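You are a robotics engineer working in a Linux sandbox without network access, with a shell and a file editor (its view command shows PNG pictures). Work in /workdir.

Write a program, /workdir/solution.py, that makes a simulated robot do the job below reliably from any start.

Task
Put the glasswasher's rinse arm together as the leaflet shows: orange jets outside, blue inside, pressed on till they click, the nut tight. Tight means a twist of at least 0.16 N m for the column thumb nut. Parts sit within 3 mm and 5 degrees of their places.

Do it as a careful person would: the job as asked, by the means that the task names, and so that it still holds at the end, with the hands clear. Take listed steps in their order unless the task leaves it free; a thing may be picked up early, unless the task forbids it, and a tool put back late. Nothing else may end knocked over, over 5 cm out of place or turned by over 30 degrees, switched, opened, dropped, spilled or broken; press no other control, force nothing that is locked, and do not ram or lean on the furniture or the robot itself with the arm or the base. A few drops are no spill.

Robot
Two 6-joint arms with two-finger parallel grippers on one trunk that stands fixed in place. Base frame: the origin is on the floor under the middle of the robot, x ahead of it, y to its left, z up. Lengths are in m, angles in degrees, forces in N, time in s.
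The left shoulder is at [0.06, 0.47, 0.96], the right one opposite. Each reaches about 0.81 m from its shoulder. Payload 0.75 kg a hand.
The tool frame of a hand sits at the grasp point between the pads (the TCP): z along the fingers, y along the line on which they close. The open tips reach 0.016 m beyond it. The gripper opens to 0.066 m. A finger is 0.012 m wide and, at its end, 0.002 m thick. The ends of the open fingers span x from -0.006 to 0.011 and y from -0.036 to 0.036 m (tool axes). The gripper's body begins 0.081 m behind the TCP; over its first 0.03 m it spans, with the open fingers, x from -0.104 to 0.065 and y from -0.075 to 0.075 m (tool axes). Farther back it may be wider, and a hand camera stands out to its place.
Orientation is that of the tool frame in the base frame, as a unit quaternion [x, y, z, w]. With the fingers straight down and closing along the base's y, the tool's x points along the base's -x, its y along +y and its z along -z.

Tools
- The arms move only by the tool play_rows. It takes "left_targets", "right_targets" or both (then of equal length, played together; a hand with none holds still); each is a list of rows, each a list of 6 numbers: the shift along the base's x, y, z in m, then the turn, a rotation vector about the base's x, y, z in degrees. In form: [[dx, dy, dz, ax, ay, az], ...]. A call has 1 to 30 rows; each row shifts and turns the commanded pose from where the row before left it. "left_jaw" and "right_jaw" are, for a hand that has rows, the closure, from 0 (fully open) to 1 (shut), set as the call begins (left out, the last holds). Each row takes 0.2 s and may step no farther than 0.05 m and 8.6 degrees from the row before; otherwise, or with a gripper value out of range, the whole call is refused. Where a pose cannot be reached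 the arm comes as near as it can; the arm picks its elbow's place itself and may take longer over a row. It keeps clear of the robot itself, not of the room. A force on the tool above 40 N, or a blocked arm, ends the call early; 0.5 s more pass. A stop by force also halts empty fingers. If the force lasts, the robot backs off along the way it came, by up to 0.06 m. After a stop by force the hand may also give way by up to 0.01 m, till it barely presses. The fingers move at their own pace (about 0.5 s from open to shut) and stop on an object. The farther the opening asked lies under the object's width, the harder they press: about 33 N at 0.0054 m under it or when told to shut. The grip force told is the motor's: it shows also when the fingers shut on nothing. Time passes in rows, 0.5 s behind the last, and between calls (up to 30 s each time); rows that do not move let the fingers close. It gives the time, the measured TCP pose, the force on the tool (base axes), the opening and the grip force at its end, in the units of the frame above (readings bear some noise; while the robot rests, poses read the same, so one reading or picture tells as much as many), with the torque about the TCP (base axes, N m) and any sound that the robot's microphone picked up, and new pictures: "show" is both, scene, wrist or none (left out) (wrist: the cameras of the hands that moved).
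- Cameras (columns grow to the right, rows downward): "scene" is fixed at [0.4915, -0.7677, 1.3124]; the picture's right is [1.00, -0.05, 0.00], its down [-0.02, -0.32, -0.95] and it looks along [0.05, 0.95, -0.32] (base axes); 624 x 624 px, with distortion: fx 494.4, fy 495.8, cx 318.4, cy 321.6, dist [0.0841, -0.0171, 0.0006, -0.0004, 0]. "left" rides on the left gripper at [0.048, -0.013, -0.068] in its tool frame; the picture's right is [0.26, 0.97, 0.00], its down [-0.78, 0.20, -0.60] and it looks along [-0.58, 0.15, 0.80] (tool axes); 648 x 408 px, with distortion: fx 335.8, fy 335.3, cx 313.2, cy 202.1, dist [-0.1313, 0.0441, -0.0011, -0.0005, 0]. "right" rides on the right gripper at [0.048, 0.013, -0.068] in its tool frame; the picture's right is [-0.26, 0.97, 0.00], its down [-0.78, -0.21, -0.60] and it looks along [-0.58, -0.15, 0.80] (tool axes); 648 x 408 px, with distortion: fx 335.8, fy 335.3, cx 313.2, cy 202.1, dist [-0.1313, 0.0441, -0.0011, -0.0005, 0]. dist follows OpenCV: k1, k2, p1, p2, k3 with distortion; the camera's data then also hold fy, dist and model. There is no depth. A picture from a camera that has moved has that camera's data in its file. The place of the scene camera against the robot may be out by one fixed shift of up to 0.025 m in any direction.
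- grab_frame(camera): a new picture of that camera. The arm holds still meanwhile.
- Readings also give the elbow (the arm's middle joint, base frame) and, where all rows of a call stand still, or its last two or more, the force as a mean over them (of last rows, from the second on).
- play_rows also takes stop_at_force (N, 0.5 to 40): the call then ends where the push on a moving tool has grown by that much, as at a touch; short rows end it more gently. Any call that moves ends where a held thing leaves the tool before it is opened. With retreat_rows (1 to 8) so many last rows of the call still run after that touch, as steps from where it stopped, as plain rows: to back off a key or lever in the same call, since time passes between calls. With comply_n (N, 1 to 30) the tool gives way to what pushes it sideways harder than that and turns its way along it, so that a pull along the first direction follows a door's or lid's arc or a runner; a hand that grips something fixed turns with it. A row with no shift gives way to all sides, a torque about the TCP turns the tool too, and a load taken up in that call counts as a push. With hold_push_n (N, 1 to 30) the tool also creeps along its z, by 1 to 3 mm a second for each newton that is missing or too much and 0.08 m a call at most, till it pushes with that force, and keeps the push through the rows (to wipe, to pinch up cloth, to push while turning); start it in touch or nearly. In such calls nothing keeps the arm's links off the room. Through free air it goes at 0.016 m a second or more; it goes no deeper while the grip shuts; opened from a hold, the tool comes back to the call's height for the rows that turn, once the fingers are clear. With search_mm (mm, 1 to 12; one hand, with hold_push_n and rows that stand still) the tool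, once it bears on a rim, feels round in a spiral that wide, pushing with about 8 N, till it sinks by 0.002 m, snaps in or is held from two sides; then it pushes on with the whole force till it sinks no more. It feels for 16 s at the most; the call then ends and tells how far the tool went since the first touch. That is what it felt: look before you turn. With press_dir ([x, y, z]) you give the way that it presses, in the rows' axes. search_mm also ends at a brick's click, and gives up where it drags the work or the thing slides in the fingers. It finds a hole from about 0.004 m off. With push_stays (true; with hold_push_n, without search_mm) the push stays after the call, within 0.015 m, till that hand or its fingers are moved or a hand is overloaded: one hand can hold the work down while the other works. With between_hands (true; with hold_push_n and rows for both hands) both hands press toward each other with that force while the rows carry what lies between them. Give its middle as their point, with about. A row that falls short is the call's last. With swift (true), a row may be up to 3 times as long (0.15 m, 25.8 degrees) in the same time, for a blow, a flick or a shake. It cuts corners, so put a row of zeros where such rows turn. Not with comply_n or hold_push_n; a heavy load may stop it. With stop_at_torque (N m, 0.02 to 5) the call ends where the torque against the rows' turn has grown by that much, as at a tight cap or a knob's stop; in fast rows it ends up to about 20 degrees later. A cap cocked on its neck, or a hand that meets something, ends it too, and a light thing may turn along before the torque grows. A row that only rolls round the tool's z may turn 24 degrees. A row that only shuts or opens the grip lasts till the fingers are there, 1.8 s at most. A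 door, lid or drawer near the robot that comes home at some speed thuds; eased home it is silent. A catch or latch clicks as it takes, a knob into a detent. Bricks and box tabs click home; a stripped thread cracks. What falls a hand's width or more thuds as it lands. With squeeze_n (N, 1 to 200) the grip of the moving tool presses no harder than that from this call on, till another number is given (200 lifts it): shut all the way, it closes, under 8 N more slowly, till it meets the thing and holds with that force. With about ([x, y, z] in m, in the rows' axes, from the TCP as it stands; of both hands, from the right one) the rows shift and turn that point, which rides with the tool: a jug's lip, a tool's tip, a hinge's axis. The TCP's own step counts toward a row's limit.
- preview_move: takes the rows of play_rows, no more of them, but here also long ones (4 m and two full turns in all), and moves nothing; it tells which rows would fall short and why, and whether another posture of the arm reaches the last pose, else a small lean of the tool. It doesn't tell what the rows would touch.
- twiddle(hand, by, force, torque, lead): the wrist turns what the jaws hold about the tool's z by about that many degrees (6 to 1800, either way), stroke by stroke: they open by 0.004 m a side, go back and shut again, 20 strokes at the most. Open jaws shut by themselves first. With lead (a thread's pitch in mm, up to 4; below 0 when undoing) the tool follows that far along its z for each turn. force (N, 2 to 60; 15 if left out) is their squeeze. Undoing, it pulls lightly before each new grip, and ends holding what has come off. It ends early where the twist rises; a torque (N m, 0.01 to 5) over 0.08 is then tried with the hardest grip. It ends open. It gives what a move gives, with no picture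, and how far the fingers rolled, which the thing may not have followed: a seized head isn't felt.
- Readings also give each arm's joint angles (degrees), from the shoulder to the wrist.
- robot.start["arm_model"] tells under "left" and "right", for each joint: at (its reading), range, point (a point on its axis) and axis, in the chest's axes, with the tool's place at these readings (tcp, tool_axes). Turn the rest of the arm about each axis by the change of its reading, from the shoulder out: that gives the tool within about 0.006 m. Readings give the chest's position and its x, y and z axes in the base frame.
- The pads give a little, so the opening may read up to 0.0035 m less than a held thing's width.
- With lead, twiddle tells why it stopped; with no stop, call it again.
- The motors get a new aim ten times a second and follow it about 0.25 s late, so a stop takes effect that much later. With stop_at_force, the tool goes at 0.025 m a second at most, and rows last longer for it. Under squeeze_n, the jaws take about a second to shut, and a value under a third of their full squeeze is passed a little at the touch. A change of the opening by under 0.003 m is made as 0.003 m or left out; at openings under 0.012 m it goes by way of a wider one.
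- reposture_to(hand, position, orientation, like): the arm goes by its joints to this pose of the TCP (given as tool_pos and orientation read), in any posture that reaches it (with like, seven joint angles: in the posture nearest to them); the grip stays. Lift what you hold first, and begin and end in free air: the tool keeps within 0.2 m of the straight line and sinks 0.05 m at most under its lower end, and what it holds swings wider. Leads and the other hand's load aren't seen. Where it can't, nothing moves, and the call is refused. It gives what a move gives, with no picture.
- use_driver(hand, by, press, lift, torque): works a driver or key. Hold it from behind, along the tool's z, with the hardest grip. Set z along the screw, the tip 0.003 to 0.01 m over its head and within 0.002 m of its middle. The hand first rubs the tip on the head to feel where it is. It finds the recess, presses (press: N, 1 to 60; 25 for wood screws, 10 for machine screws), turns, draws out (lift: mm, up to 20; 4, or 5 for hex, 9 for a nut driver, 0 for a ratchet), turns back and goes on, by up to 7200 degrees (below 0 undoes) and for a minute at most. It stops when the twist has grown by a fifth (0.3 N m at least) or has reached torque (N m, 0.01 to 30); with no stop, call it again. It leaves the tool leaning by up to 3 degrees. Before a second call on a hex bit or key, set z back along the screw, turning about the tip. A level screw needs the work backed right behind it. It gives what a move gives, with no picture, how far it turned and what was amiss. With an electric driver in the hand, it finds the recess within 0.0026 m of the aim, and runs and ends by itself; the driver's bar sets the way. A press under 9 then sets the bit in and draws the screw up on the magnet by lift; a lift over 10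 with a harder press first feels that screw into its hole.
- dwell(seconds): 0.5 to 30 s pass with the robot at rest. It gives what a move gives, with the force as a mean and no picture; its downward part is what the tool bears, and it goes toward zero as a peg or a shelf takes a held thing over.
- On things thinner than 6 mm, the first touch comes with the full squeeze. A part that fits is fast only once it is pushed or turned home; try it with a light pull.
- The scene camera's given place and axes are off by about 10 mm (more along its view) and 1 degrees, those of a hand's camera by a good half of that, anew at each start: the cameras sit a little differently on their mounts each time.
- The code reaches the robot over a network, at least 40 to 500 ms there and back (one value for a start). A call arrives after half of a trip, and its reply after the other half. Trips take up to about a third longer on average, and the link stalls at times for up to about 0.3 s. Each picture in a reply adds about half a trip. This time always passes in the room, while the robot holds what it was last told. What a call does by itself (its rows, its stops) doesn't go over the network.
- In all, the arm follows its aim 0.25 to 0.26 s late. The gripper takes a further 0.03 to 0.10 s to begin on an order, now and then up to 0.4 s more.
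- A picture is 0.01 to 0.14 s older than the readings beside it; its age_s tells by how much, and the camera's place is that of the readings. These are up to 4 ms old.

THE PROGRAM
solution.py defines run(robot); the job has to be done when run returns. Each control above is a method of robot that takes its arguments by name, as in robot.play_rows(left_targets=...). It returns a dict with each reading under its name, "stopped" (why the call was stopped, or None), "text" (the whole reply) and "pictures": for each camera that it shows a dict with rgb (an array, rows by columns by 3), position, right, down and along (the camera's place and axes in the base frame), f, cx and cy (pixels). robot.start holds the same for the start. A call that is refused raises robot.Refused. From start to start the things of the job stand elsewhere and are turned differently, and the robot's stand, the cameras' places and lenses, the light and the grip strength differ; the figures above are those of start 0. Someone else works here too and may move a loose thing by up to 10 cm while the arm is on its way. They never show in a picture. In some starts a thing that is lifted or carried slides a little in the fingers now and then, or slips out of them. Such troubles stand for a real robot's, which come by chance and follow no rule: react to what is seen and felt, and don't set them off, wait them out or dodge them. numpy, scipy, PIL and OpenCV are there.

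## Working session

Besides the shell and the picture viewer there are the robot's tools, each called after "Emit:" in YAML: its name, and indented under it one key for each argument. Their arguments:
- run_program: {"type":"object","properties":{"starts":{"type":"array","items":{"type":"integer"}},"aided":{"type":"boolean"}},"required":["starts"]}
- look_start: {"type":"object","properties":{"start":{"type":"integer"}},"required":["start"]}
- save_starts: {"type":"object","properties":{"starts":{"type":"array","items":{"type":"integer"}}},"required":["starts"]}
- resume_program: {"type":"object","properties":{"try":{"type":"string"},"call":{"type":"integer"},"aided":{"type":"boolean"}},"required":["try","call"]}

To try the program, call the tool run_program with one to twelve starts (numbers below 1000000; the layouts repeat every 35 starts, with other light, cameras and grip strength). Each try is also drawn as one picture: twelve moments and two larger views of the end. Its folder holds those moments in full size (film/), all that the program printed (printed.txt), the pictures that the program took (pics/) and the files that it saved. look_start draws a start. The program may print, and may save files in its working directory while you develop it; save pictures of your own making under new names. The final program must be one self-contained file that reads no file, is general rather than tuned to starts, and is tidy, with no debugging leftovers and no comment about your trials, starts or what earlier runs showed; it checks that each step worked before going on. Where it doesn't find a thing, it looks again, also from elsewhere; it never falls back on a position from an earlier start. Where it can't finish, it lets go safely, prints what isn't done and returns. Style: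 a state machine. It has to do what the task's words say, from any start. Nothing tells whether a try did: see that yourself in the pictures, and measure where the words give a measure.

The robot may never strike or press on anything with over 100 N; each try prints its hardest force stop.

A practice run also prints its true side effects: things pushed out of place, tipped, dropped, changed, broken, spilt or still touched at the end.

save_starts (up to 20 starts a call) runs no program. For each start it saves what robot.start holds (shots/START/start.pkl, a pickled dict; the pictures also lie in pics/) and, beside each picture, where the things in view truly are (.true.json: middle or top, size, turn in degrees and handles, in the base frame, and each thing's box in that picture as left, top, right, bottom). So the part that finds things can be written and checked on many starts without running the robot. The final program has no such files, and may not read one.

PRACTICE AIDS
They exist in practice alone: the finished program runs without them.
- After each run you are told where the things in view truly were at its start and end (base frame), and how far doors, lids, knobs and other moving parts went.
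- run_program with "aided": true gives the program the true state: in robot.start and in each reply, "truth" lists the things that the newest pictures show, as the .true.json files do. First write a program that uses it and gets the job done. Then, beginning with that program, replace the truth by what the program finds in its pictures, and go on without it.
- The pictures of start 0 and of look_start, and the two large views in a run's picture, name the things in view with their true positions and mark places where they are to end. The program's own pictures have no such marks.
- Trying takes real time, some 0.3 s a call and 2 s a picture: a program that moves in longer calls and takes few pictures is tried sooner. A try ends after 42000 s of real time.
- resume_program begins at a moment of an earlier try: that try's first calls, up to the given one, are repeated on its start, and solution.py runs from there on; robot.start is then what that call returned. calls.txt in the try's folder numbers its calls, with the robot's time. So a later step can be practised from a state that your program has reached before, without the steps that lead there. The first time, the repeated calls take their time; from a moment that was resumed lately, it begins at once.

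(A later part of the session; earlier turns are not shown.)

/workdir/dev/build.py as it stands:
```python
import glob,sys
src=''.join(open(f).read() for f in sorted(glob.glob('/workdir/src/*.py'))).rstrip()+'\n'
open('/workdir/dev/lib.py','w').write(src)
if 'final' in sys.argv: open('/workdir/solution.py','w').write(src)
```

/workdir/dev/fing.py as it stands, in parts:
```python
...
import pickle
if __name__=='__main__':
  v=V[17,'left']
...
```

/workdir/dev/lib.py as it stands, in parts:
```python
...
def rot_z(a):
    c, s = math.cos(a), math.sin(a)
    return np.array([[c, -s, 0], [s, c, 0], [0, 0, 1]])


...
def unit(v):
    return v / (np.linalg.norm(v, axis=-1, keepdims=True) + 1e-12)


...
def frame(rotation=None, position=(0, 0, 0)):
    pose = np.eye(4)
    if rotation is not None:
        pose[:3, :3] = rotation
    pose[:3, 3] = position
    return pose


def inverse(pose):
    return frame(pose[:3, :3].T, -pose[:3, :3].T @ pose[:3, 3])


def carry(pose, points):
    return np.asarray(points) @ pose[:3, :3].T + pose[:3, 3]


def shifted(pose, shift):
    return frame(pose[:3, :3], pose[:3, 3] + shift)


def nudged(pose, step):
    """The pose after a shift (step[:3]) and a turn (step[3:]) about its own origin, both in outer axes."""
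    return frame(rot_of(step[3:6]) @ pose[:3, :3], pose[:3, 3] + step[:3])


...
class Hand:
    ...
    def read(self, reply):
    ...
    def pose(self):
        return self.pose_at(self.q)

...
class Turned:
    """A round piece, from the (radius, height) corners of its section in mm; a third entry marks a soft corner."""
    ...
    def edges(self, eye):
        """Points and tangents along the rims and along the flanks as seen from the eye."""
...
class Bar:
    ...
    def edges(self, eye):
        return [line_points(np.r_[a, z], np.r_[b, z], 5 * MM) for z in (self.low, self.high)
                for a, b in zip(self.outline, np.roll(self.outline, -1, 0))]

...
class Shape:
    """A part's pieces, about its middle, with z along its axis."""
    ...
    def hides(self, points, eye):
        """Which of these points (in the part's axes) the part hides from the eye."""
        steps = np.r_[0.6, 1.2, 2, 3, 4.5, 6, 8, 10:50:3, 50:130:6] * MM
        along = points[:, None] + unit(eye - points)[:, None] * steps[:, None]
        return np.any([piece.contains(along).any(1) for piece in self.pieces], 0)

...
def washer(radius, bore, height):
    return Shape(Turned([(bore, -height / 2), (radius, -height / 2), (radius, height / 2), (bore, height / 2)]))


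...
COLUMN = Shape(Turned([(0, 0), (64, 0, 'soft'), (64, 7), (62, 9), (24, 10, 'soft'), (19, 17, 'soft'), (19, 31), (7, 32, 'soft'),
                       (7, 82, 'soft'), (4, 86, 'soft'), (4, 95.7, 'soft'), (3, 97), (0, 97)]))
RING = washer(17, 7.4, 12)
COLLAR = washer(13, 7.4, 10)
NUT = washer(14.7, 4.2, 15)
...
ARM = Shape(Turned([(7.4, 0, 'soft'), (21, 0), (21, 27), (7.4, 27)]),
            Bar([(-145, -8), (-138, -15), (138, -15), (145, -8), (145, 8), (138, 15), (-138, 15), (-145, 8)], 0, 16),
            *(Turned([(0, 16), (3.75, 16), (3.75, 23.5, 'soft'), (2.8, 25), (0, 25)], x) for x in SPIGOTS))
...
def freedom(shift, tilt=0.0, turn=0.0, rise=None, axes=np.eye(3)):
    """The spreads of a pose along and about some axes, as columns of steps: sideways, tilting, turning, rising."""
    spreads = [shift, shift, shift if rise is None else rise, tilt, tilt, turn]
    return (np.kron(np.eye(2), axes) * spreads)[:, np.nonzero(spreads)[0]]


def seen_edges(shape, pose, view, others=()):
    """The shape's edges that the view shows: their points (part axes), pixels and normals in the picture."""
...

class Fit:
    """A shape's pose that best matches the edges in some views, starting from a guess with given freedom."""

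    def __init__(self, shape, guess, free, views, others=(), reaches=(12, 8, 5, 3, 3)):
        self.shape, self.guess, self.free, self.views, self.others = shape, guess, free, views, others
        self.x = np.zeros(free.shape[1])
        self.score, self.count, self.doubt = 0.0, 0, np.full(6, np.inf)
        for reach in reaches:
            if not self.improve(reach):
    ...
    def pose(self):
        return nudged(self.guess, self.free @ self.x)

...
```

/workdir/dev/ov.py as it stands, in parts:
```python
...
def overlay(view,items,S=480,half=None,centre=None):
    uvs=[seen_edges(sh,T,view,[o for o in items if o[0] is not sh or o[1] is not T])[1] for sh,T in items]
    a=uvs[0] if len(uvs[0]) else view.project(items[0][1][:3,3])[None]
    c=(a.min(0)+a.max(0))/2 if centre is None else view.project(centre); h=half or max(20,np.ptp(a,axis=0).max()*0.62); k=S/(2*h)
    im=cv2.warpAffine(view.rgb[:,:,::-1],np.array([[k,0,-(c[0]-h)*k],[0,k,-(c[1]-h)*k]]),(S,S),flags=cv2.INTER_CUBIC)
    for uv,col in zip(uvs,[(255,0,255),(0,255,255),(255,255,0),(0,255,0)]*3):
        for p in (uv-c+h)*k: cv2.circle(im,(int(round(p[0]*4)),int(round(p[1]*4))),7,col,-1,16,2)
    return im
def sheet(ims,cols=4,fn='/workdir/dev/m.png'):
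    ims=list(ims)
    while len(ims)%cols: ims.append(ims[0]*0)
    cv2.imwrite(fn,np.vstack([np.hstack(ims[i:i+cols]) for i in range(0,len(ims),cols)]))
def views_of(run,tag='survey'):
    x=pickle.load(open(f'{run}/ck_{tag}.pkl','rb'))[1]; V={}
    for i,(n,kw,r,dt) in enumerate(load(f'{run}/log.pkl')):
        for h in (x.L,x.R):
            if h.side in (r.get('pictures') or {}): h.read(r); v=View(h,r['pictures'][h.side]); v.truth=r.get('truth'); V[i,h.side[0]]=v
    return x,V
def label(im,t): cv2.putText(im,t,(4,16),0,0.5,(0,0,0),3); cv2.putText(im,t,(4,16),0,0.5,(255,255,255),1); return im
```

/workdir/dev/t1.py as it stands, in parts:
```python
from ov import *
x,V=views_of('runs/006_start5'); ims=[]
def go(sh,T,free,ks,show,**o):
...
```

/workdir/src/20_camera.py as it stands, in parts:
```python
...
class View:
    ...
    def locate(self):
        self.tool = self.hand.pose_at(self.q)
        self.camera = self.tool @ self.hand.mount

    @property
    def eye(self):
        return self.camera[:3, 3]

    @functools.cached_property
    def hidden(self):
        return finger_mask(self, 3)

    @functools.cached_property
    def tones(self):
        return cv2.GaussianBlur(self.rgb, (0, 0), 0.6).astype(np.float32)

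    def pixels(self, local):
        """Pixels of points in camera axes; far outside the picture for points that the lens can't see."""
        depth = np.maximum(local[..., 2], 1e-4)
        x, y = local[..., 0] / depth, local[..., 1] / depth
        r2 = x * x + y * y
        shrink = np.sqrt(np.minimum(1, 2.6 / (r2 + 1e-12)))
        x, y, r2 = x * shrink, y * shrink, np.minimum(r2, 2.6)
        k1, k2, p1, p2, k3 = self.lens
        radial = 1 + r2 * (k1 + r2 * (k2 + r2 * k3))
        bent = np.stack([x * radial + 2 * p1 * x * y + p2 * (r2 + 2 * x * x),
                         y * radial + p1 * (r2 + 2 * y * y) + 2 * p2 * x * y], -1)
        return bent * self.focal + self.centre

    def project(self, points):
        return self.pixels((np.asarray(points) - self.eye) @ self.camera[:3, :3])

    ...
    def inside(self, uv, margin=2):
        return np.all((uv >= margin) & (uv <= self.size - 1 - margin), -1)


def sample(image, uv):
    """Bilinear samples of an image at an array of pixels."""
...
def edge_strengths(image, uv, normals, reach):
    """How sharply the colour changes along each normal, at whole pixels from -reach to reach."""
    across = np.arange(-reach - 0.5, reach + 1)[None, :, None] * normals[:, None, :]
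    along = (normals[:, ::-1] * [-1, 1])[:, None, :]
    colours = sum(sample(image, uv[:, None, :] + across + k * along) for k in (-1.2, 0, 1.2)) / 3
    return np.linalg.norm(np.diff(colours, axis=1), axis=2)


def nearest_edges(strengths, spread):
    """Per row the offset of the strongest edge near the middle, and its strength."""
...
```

```bash
cd /workdir && python - <<'E'
s=open('/workdir/src/20_camera.py').read()
s=s.replace('''    def pixels(self, local):''','''    @functools.cached_property
    def grain(self):
        """The edges' directions as vectors of twice their angle, blurred, with weak and strong edges nearly alike."""
        gx, gy = (cv2.Sobel(self.tones, cv2.CV_32F, *order, scale=1 / 8) for order in ((1, 0), (0, 1)))
        doubled = np.dstack([(gx * gx - gy * gy).sum(2), 2 * (gx * gy).sum(2)])
        power = np.linalg.norm(doubled, axis=2, keepdims=True)
        return cv2.GaussianBlur(doubled / (power + 150) * (self.hidden == 0)[..., None], (0, 0), 1.5)

    def pixels(self, local):''',1)
open('/workdir/src/20_camera.py','w').write(s)
s=open('/workdir/src/50_shapes.py').read()
s=s.replace('''class Fit:''','''def slide(shape, guess, views, radius, others=()):
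    """The guess, slid on the level by up to radius to where the shape's edges best match the pictures."""
    pitch = 2.5 * min(np.linalg.norm(v.eye - guess[:3, 3]) / v.focal[0] for v in views)
    line = np.arange(-round(radius / pitch), round(radius / pitch) + 1) * pitch
    shifts = np.array([(x, y, 0) for x in line for y in line if math.hypot(x, y) <= radius + pitch])
    scores = np.zeros(len(shifts))
    for view in views:
        points, uv, normals = seen_edges(shape, guess, view, others)
        keep = slice(None, None, len(points) // 120 + 1)
        doubled = np.c_[normals[keep, 0] ** 2 - normals[keep, 1] ** 2, 2 * normals[keep, 0] * normals[keep, 1]]
        if len(points):
            moved = view.project(carry(guess, points[keep]).astype(np.float32) + shifts[:, None].astype(np.float32))
            scores += ((sample(view.grain, moved) * doubled).sum(2) * view.inside(moved)).sum(1)
    return shifted(guess, shifts[(scores - np.linalg.norm(shifts, axis=1) / radius).argmax()])


class Fit:''',1)
open('/workdir/src/50_shapes.py','w').write(s)
E
python dev/build.py
cat > dev/t3.py <<'E'
from ov import *
import lib
x,V=views_of('runs/006_start5'); H=[x.L,x.R]; ims=[]
l=lambda *a:[(k,'l') for k in a]; r=lambda *a:[(k,'r') for k in a]
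allk=list(V)
O={'col':(COLUMN,frame(None,[0.425,0.09,0.912]),[k for k in allk if k[0]<36]),
   'arm':(ARM,frame(rot_z(-1.57),[0.544,0.09,0.912]),[k for k in allk if k[0]<36]),
   'nut':(NUT,frame(None,[0.497,-0.128,0.9195]),[k for k in allk if k[0]<51]),
   'collar':(COLLAR,frame(None,[0.555,-0.128,0.917]),allk),
   'ring':(RING,frame(None,[0.427,0.345,0.918]),[k for k in allk if k[0]>19])}
for n,(sh,T,ks) in O.items():
    for k in ks:
        v=V[k]; np_=len(seen_edges(sh,T,v)[0])
        if np_<0.33*len(sh.edges(carry(inverse(T),v.eye))[0]) or np.linalg.norm(v.eye-T[:3,3])>0.33: continue
        t=time.time(); g=slide(sh,T,[v],0.012); f=Fit(sh,g,freedom(0.005,rise=0.003,turn=0.02*(n=='arm')),[v],reaches=(6,4,3,3))
        print(n,k,f.pose[:3,3]*1000,round(f.score,2),f.count,f.doubt[:3]*1000,round(time.time()-t,2))
        if np.linalg.norm(v.eye-T[:3,3])<0.17: ims.append(label(overlay(v,[(sh,f.pose)],S=380),f'{n}{k}'))
sheet(ims[:25],5)
E
python dev/t3.py
```

```text
col (1, 'r') [424.66  92.49 915.62] 0.75 94 [0.44 0.24 0.93] 0.05
col (2, 'r') [424.15  92.18 916.61] 0.57 127 [0.33 0.47 0.69] 0.05
col (7, 'l') [424.11  90.58 915.18] 0.68 190 [0.31 0.2  0.52] 0.06
col (8, 'l') [424.09  89.85 915.53] 0.76 214 [0.16 0.16 0.52] 0.06
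col (10, 'l') [424.17  89.6  915.56] 0.61 188 [0.26 0.13 0.47] 0.05
col (11, 'l') [424.08  89.2  915.85] 0.6 186 [0.21 0.21 0.47] 0.06
col (12, 'l') [424.6   90.33 916.25] 0.68 189 [0.08 0.23 0.46] 0.06
col (13, 'l') [423.98  90.15 914.7 ] 0.66 97 [0.52 0.41 0.65] 0.06
col (15, 'l') [428.41  88.54 912.6 ] 0.52 122 [0.53 0.39 0.19] 0.07
col (24, 'l') [423.99  89.78 915.54] 0.73 105 [0.18 0.43 0.25] 0.06
arm (2, 'r') [544.83  93.48 911.55] 0.64 220 [0.46 0.38 0.48] 0.04
arm (4, 'l') [542.35  90.89 911.42] 0.61 164 [0.32 0.61 0.84] 0.08
arm (7, 'l') [544.74  91.83 910.06] 0.54 231 [0.58 0.21 0.62] 0.05
arm (8, 'l') [545.13  89.84 907.52] 0.63 309 [0.59 0.22 0.64] 0.06
arm (10, 'l') [544.49  90.01 908.74] 0.59 277 [0.35 0.18 0.39] 0.05
arm (11, 'l') [543.54  90.54 909.55] 0.61 226 [0.5  0.23 0.51] 0.05
arm (12, 'l') [543.64  90.13 909.93] 0.65 168 [0.47 0.25 0.65] 0.04
arm (13, 'l') [541.83  91.55 912.09] 0.54 279 [0.42 0.17 0.35] 0.05
arm (14, 'l') [542.02  92.11 912.14] 0.58 278 [0.52 0.2  0.32] 0.1
arm (15, 'l') [542.12  92.43 911.67] 0.51 280 [0.63 0.25 0.32] 0.06
arm (16, 'l') [546.2   91.59 910.28] 0.5 332 [0.36 0.24 0.2 ] 0.1
arm (17, 'l') [541.21  92.66 909.82] 0.54 216 [0.8  0.49 0.46] 0.09
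nut (3, 'r') [ 494.06 -125.94  920.5 ] 0.72 79 [0.92 0.38 1.97] 0.05
nut (4, 'r') [ 494.3  -126.04  920.47] 0.75 79 [0.79 0.56 1.88] 0.05
nut (12, 'l') [ 495.82 -126.97  920.05] 0.82 77 [0.8  2.59 1.87] 0.01
nut (46, 'r') [ 494.87 -125.47  919.2 ] 0.67 77 [0.33 0.17 0.69] 0.06
nut (47, 'r') [ 495.22 -125.5   919.13] 0.62 74 [0.29 0.16 0.45] 0.06
nut (48, 'r') [ 494.92 -126.46  920.13] 0.63 75 [0.13 0.36 0.53] 0.06
nut (49, 'r') [ 494.   -124.77  920.73] 0.68 77 [0.21 0.17 0.46] 0.06
nut (50, 'r') [ 492.69 -127.03  919.96] 0.63 76 [0.48 0.33 0.28] 0.07
collar (2, 'r') [ 551.75 -125.79  916.94] 0.83 49 [2.31 0.89 2.34] 0.01
collar (3, 'r') [ 552.76 -125.48  915.37] 0.9 75 [1.41 0.39 2.07] 0.01
collar (4, 'r') [ 552.68 -125.29  915.55] 0.87 74 [1.35 0.58 2.05] 0.01
collar (7, 'r') [ 551.64 -125.45  916.84] 0.81 25 [1.04 2.41 2.55] 0.05
collar (16, 'l') [ 550.21 -124.95  915.5 ] 0.86 62 [2.41 2.55 1.16] 0.01
collar (46, 'r') [ 553.   -125.32  915.53] 0.86 73 [0.88 0.21 0.93] 0.01
collar (47, 'r') [ 553.38 -125.37  915.73] 0.86 71 [0.86 0.21 0.67] 0.01
collar (48, 'r') [ 552.69 -124.75  915.65] 0.8 43 [0.63 0.48 0.94] 0.01
collar (49, 'r') [ 553.09 -125.84  915.73] 0.83 73 [0.73 0.24 0.69] 0.02
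collar (50, 'r') [ 553.89 -124.84  915.82] 0.77 68 [1.28 0.5  0.48] 0.01
collar (51, 'r') [ 552.79 -125.09  915.5 ] 0.79 74 [0.3  0.15 0.53] 0.06
collar (52, 'r') [ 553.28 -124.63  915.95] 0.78 68 [0.46 0.33 0.28] 0.06
ring (20, 'l') [423.16 345.23 916.47] 0.79 57 [0.59 0.6  0.9 ] 0.05
ring (23, 'l') [422.95 345.48 916.72] 0.83 86 [0.11 0.46 0.45] 0.06
ring (25, 'l') [423.22 345.35 916.88] 0.83 83 [0.22 1.   0.63] 0.06
ring (27, 'l') [423.29 346.12 916.06] 0.85 67 [0.78 0.41 0.86] 0.06
ring (28, 'l') [423.13 346.08 916.59] 0.79 39 [0.61 0.13 1.  ] 0.06
ring (29, 'l') [422.92 345.36 916.64] 0.81 60 [0.28 0.9  0.85] 0.05
ring (30, 'l') [415.11 343.79 917.99] 0.53 44 [2.11 0.78 0.85] 0.05
ring (31, 'l') [423.27 345.89 916.38] 0.86 69 [0.72 0.39 0.8 ] 0.06
ring (32, 'l') [422.92 346.07 916.32] 0.81 41 [0.56 0.13 0.89] 0.06
ring (33, 'l') [423.08 345.74 916.26] 0.82 64 [0.25 0.74 0.71] 0.05
ring (34, 'l') [415.85 343.88 917.83] 0.55 47 [2.37 0.84 0.91] 0.05
```

View /workdir/dev/m.png

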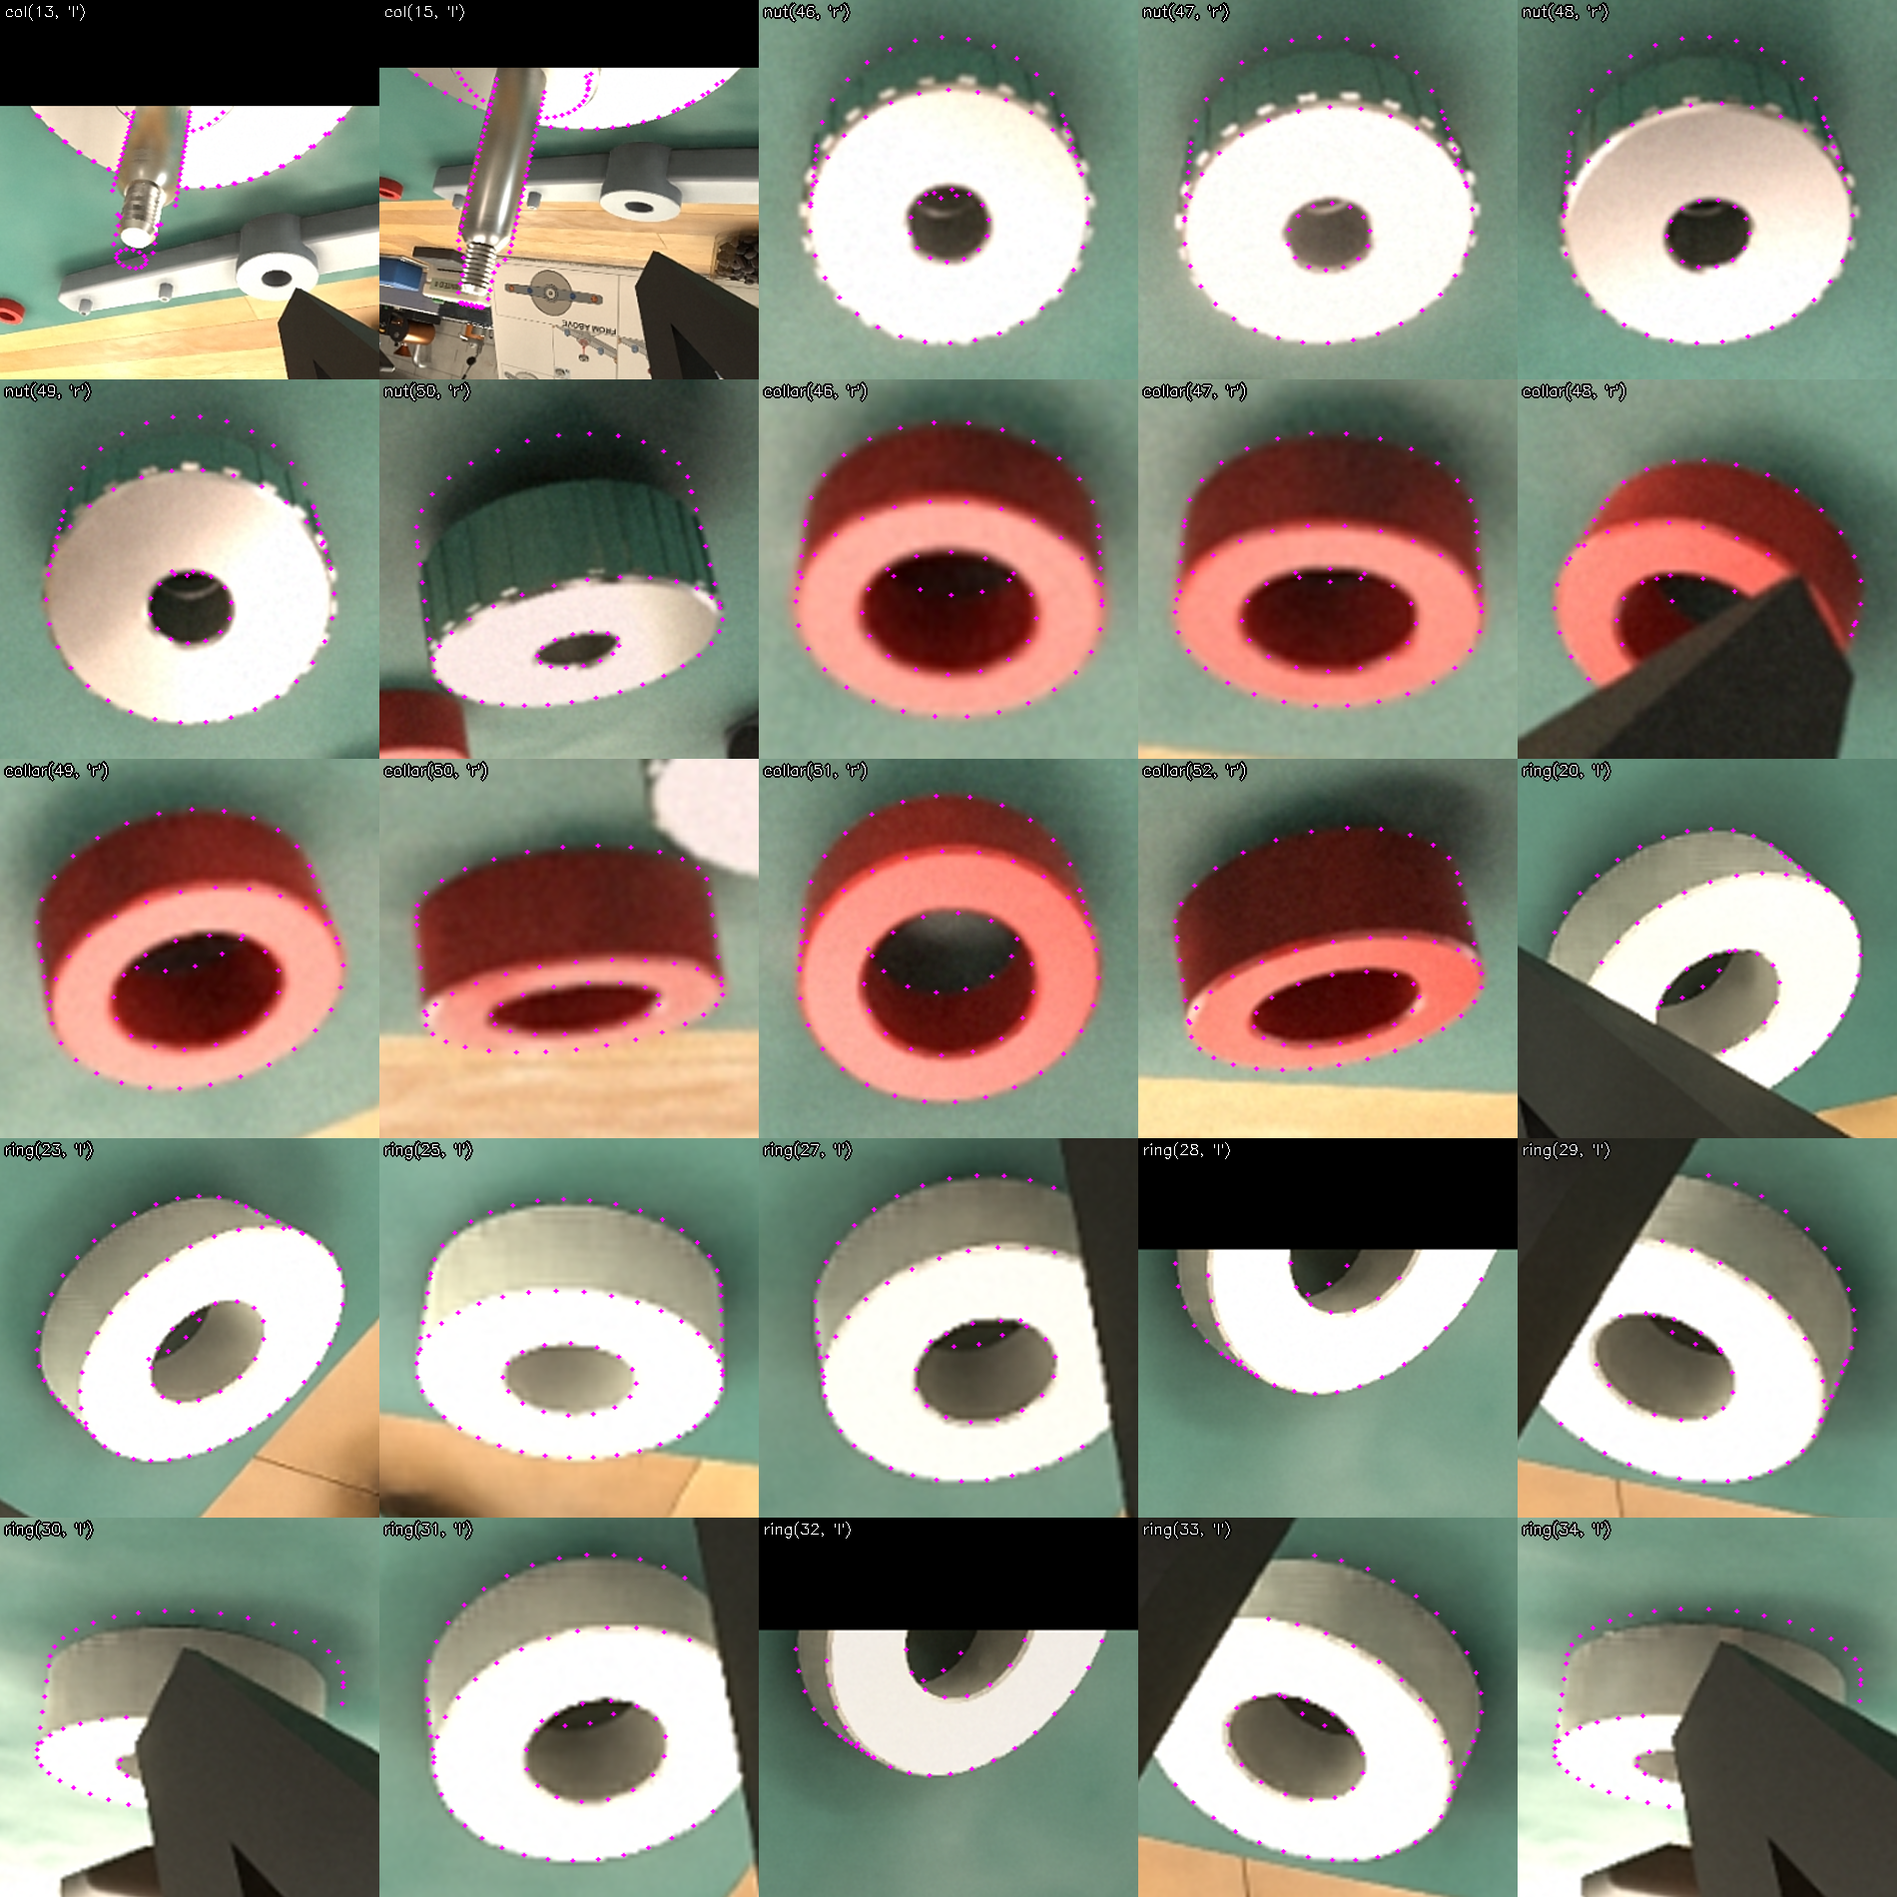

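```bash
cd /workdir && cat > dev/dims.py <<'E'
from ov import *
def dimfit(make,p0,sd,items,names,reaches=(8,6,4,3,3,3),persd=0.0006):
    """items: list of (view,pose,group); poses get a common shift per group + small own shift"""
    p=np.array(p0,float); sd=np.array(sd,float); n=len(p); groups=sorted({g for _,_,g in items})
    x=np.zeros(n+6*len(groups)+3*len(items)); S=np.r_[sd,np.tile([.004,.004,.003,.004,.004,.03],len(groups)),[persd]*(3*len(items))]
    def pose(x,i):
        g=groups.index(items[i][2]); y=x*S
        return shifted(nudged(items[i][1],y[n+6*g:n+6*g+6]),y[n+6*len(groups)+3*i:][:3])
    for reach in reaches:
        sh=make(p+x[:n]*sd); shs=[make(p+(x[:n]+1e-3*np.eye(n)[k])*sd) for k in range(n)]; A=[];b=[];W=[]
        for i,(v,_,g) in enumerate(items):
            T=pose(x,i); eye=carry(inverse(T),v.eye); pts,tg=sh.edges(eye); uv=v.project(carry(T,pts))
            keep=v.inside(uv,3)&(sample(v.hidden,uv)==0)&~sh.hides(pts,eye)
            if keep.sum()<5: continue
            nr=unit(v.project(carry(T,pts+1e-4*tg))-uv)[:,::-1]*[-1,1]
            off,st=nearest_edges(edge_strengths(v.tones,uv[keep],nr[keep],reach+1),0.6*reach)
            J=np.zeros((keep.sum(),len(x)))
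            for k in range(n):
                q=shs[k].edges(eye)[0]
                if len(q)==len(pts): J[:,k]=((v.project(carry(T,q))-uv)*nr).sum(1)[keep]/1e-3
            gi=groups.index(g)
            for k in list(range(n+6*gi,n+6*gi+6))+list(range(n+6*len(groups)+3*i,n+6*len(groups)+3*i+3)):
                J[:,k]=((v.project(carry(pose(x+1e-3*np.eye(len(x))[k],i),pts))-uv)*nr).sum(1)[keep]/1e-3
            A.append(J); b.append(-off); W.append(np.clip((st-3)/15,0,1))
        A=np.vstack(A); b=np.concatenate(b); W=np.concatenate(W); st=np.zeros(len(x)); sc=0.25*reach
        for wd in (3,2,1.4,1,1):
            w=W/(1+((b+A@st)/(sc*wd))**2)**2/(2*sc)**2; N=A.T@(A*w[:,None])+np.eye(len(x)); st=-np.linalg.solve(N,A.T@(w*b)+x)
        x+=st
    C=np.sqrt(np.diag(np.linalg.inv(N)))
    print(', '.join(f'{a}={v:.2f}({e:.2f})' for a,v,e in zip(names.split(),p+x[:n]*sd,C[:n]*sd)))
    for g in range(len(groups)): print('  pose',groups[g],pose(x,[i for i,it in enumerate(items) if it[2]==groups[g]][0])[:3,3]*1000)
    return make(p+x[:n]*sd),[pose(x,i) for i in range(len(items))]
if __name__=='__main__':
    x,V=views_of('runs/006_start5'); ims=[]
    l=lambda *a:[V[k,'l'] for k in a]; r=lambda *a:[V[k,'r'] for k in a]
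    def run(make,p0,sd,names,vs,T,show,**o):
        sh,P_=dimfit(make,p0,sd,[(v,T,0) for v in vs],names,**o)
        for k in show: ims.append(overlay(vs[k],[(sh,P_[k])]))
    s='soft'
    run(lambda p:Shape(Turned([(0,0),(p[0],0,s),(p[0],p[1]),(p[2],p[3]),(24,p[3],s),(p[4],17,s),(p[4],p[5]),(p[6],p[5],s),(p[6],p[7],s),(p[8],p[9],s),(p[8],p[10]-1.2,s),(p[11],p[10]),(0,p[10])])),
        [64,8,62,10,20,33,6.8,80,4,84,96.5,3],[.3,1,1,1,1,2,.5,2,.3,2,1,.5],'R z1 r2 z2 rb zb rs zs rt zt top rtip',l(7,8,10,11,12,13,14,15,16,17,24),frame(None,[0.4243,0.09,0.912]),[1,2,7,8])
    run(lambda p:Shape(Turned([(7.4,0,s),(p[0],0),(p[0],p[1]),(p[2],p[1])]),Bar([(-p[3],-p[4]),(-p[5],-p[6]),(p[5],-p[6]),(p[3],-p[4]),(p[3],p[4]),(p[5],p[6]),(-p[5],p[6]),(-p[3],p[4])],p[13],p[7]),
        *(Turned([(0,p[7]),(p[8],p[7]),(p[8],p[9]-1.5,s),(p[10],p[9]),(0,p[9])],k*0.001) for k in (-p[11],-p[12],p[12],p[11]))),
        [21,27,7.4,145,8,138,15,16,3.75,25,2.8,128,65,0],[.5,.3,.5,1,2,2,1,2,.3,2,.5,2,2,2],'R H bore L we Lc w top rs zs rtip xo xi low',l(7,8,10,11,12,13,14,15,16,17),frame(rot_z(-1.57),[0.544,0.0905,0.911]),[2,4])
    run(lambda p:washer(*p),[17,7.4,12],[.3,.3,.5],'R b H',l(20,23,25,27,28,29,31,32,33),frame(None,[0.423,0.3456,0.9165]),[1])
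    run(lambda p:washer(*p),[13,7.4,10],[.3,.3,.5],'R b H',r(46,47,48,49,50,51,52),frame(None,[0.553,-0.125,0.9157]),[5])
    run(lambda p:Shape(Turned([(p[1],p[2]),(p[0],p[2]),(p[0],7.5),(p[1],7.5)])),[14.7,4.2,-4],[.3,.3,2],'R b low',r(46,47,48,49,50),frame(None,[0.4945,-0.1255,0.9195]),[1,4])
    sheet(ims,4)
E
python dev/dims.py
```

```text
R=63.59(0.15), z1=9.52(0.52), r2=63.42(0.16), z2=9.70(0.52), rb=20.15(0.08), zb=32.87(0.54), rs=7.07(0.04), zs=78.82(0.65), rt=3.97(0.06), zt=82.75(0.72), top=95.84(0.53), rtip=3.19(0.08)
  pose 0 [424.88  90.27 911.72]
R=20.95(0.09), H=26.56(0.21), bore=7.57(0.10), L=145.92(0.50), we=7.86(0.67), Lc=138.21(1.05), w=12.76(0.12), top=18.39(0.22), rs=3.85(0.07), zs=27.08(0.23), rtip=2.29(0.10), xo=126.82(0.38), xi=65.90(0.20), low=1.95(0.25)
  pose 0 [544.27  91.01 908.13]
R=17.07(0.08), b=7.43(0.06), H=11.15(0.13)
  pose 0 [422.98 345.52 916.51]
R=12.86(0.09), b=7.50(0.09), H=9.62(0.14)
  pose 0 [ 552.1  -125.49  916.54]
R=14.78(0.10), b=4.38(0.08), low=-3.26(0.22)
  pose 0 [ 495.02 -125.45  918.87]
```

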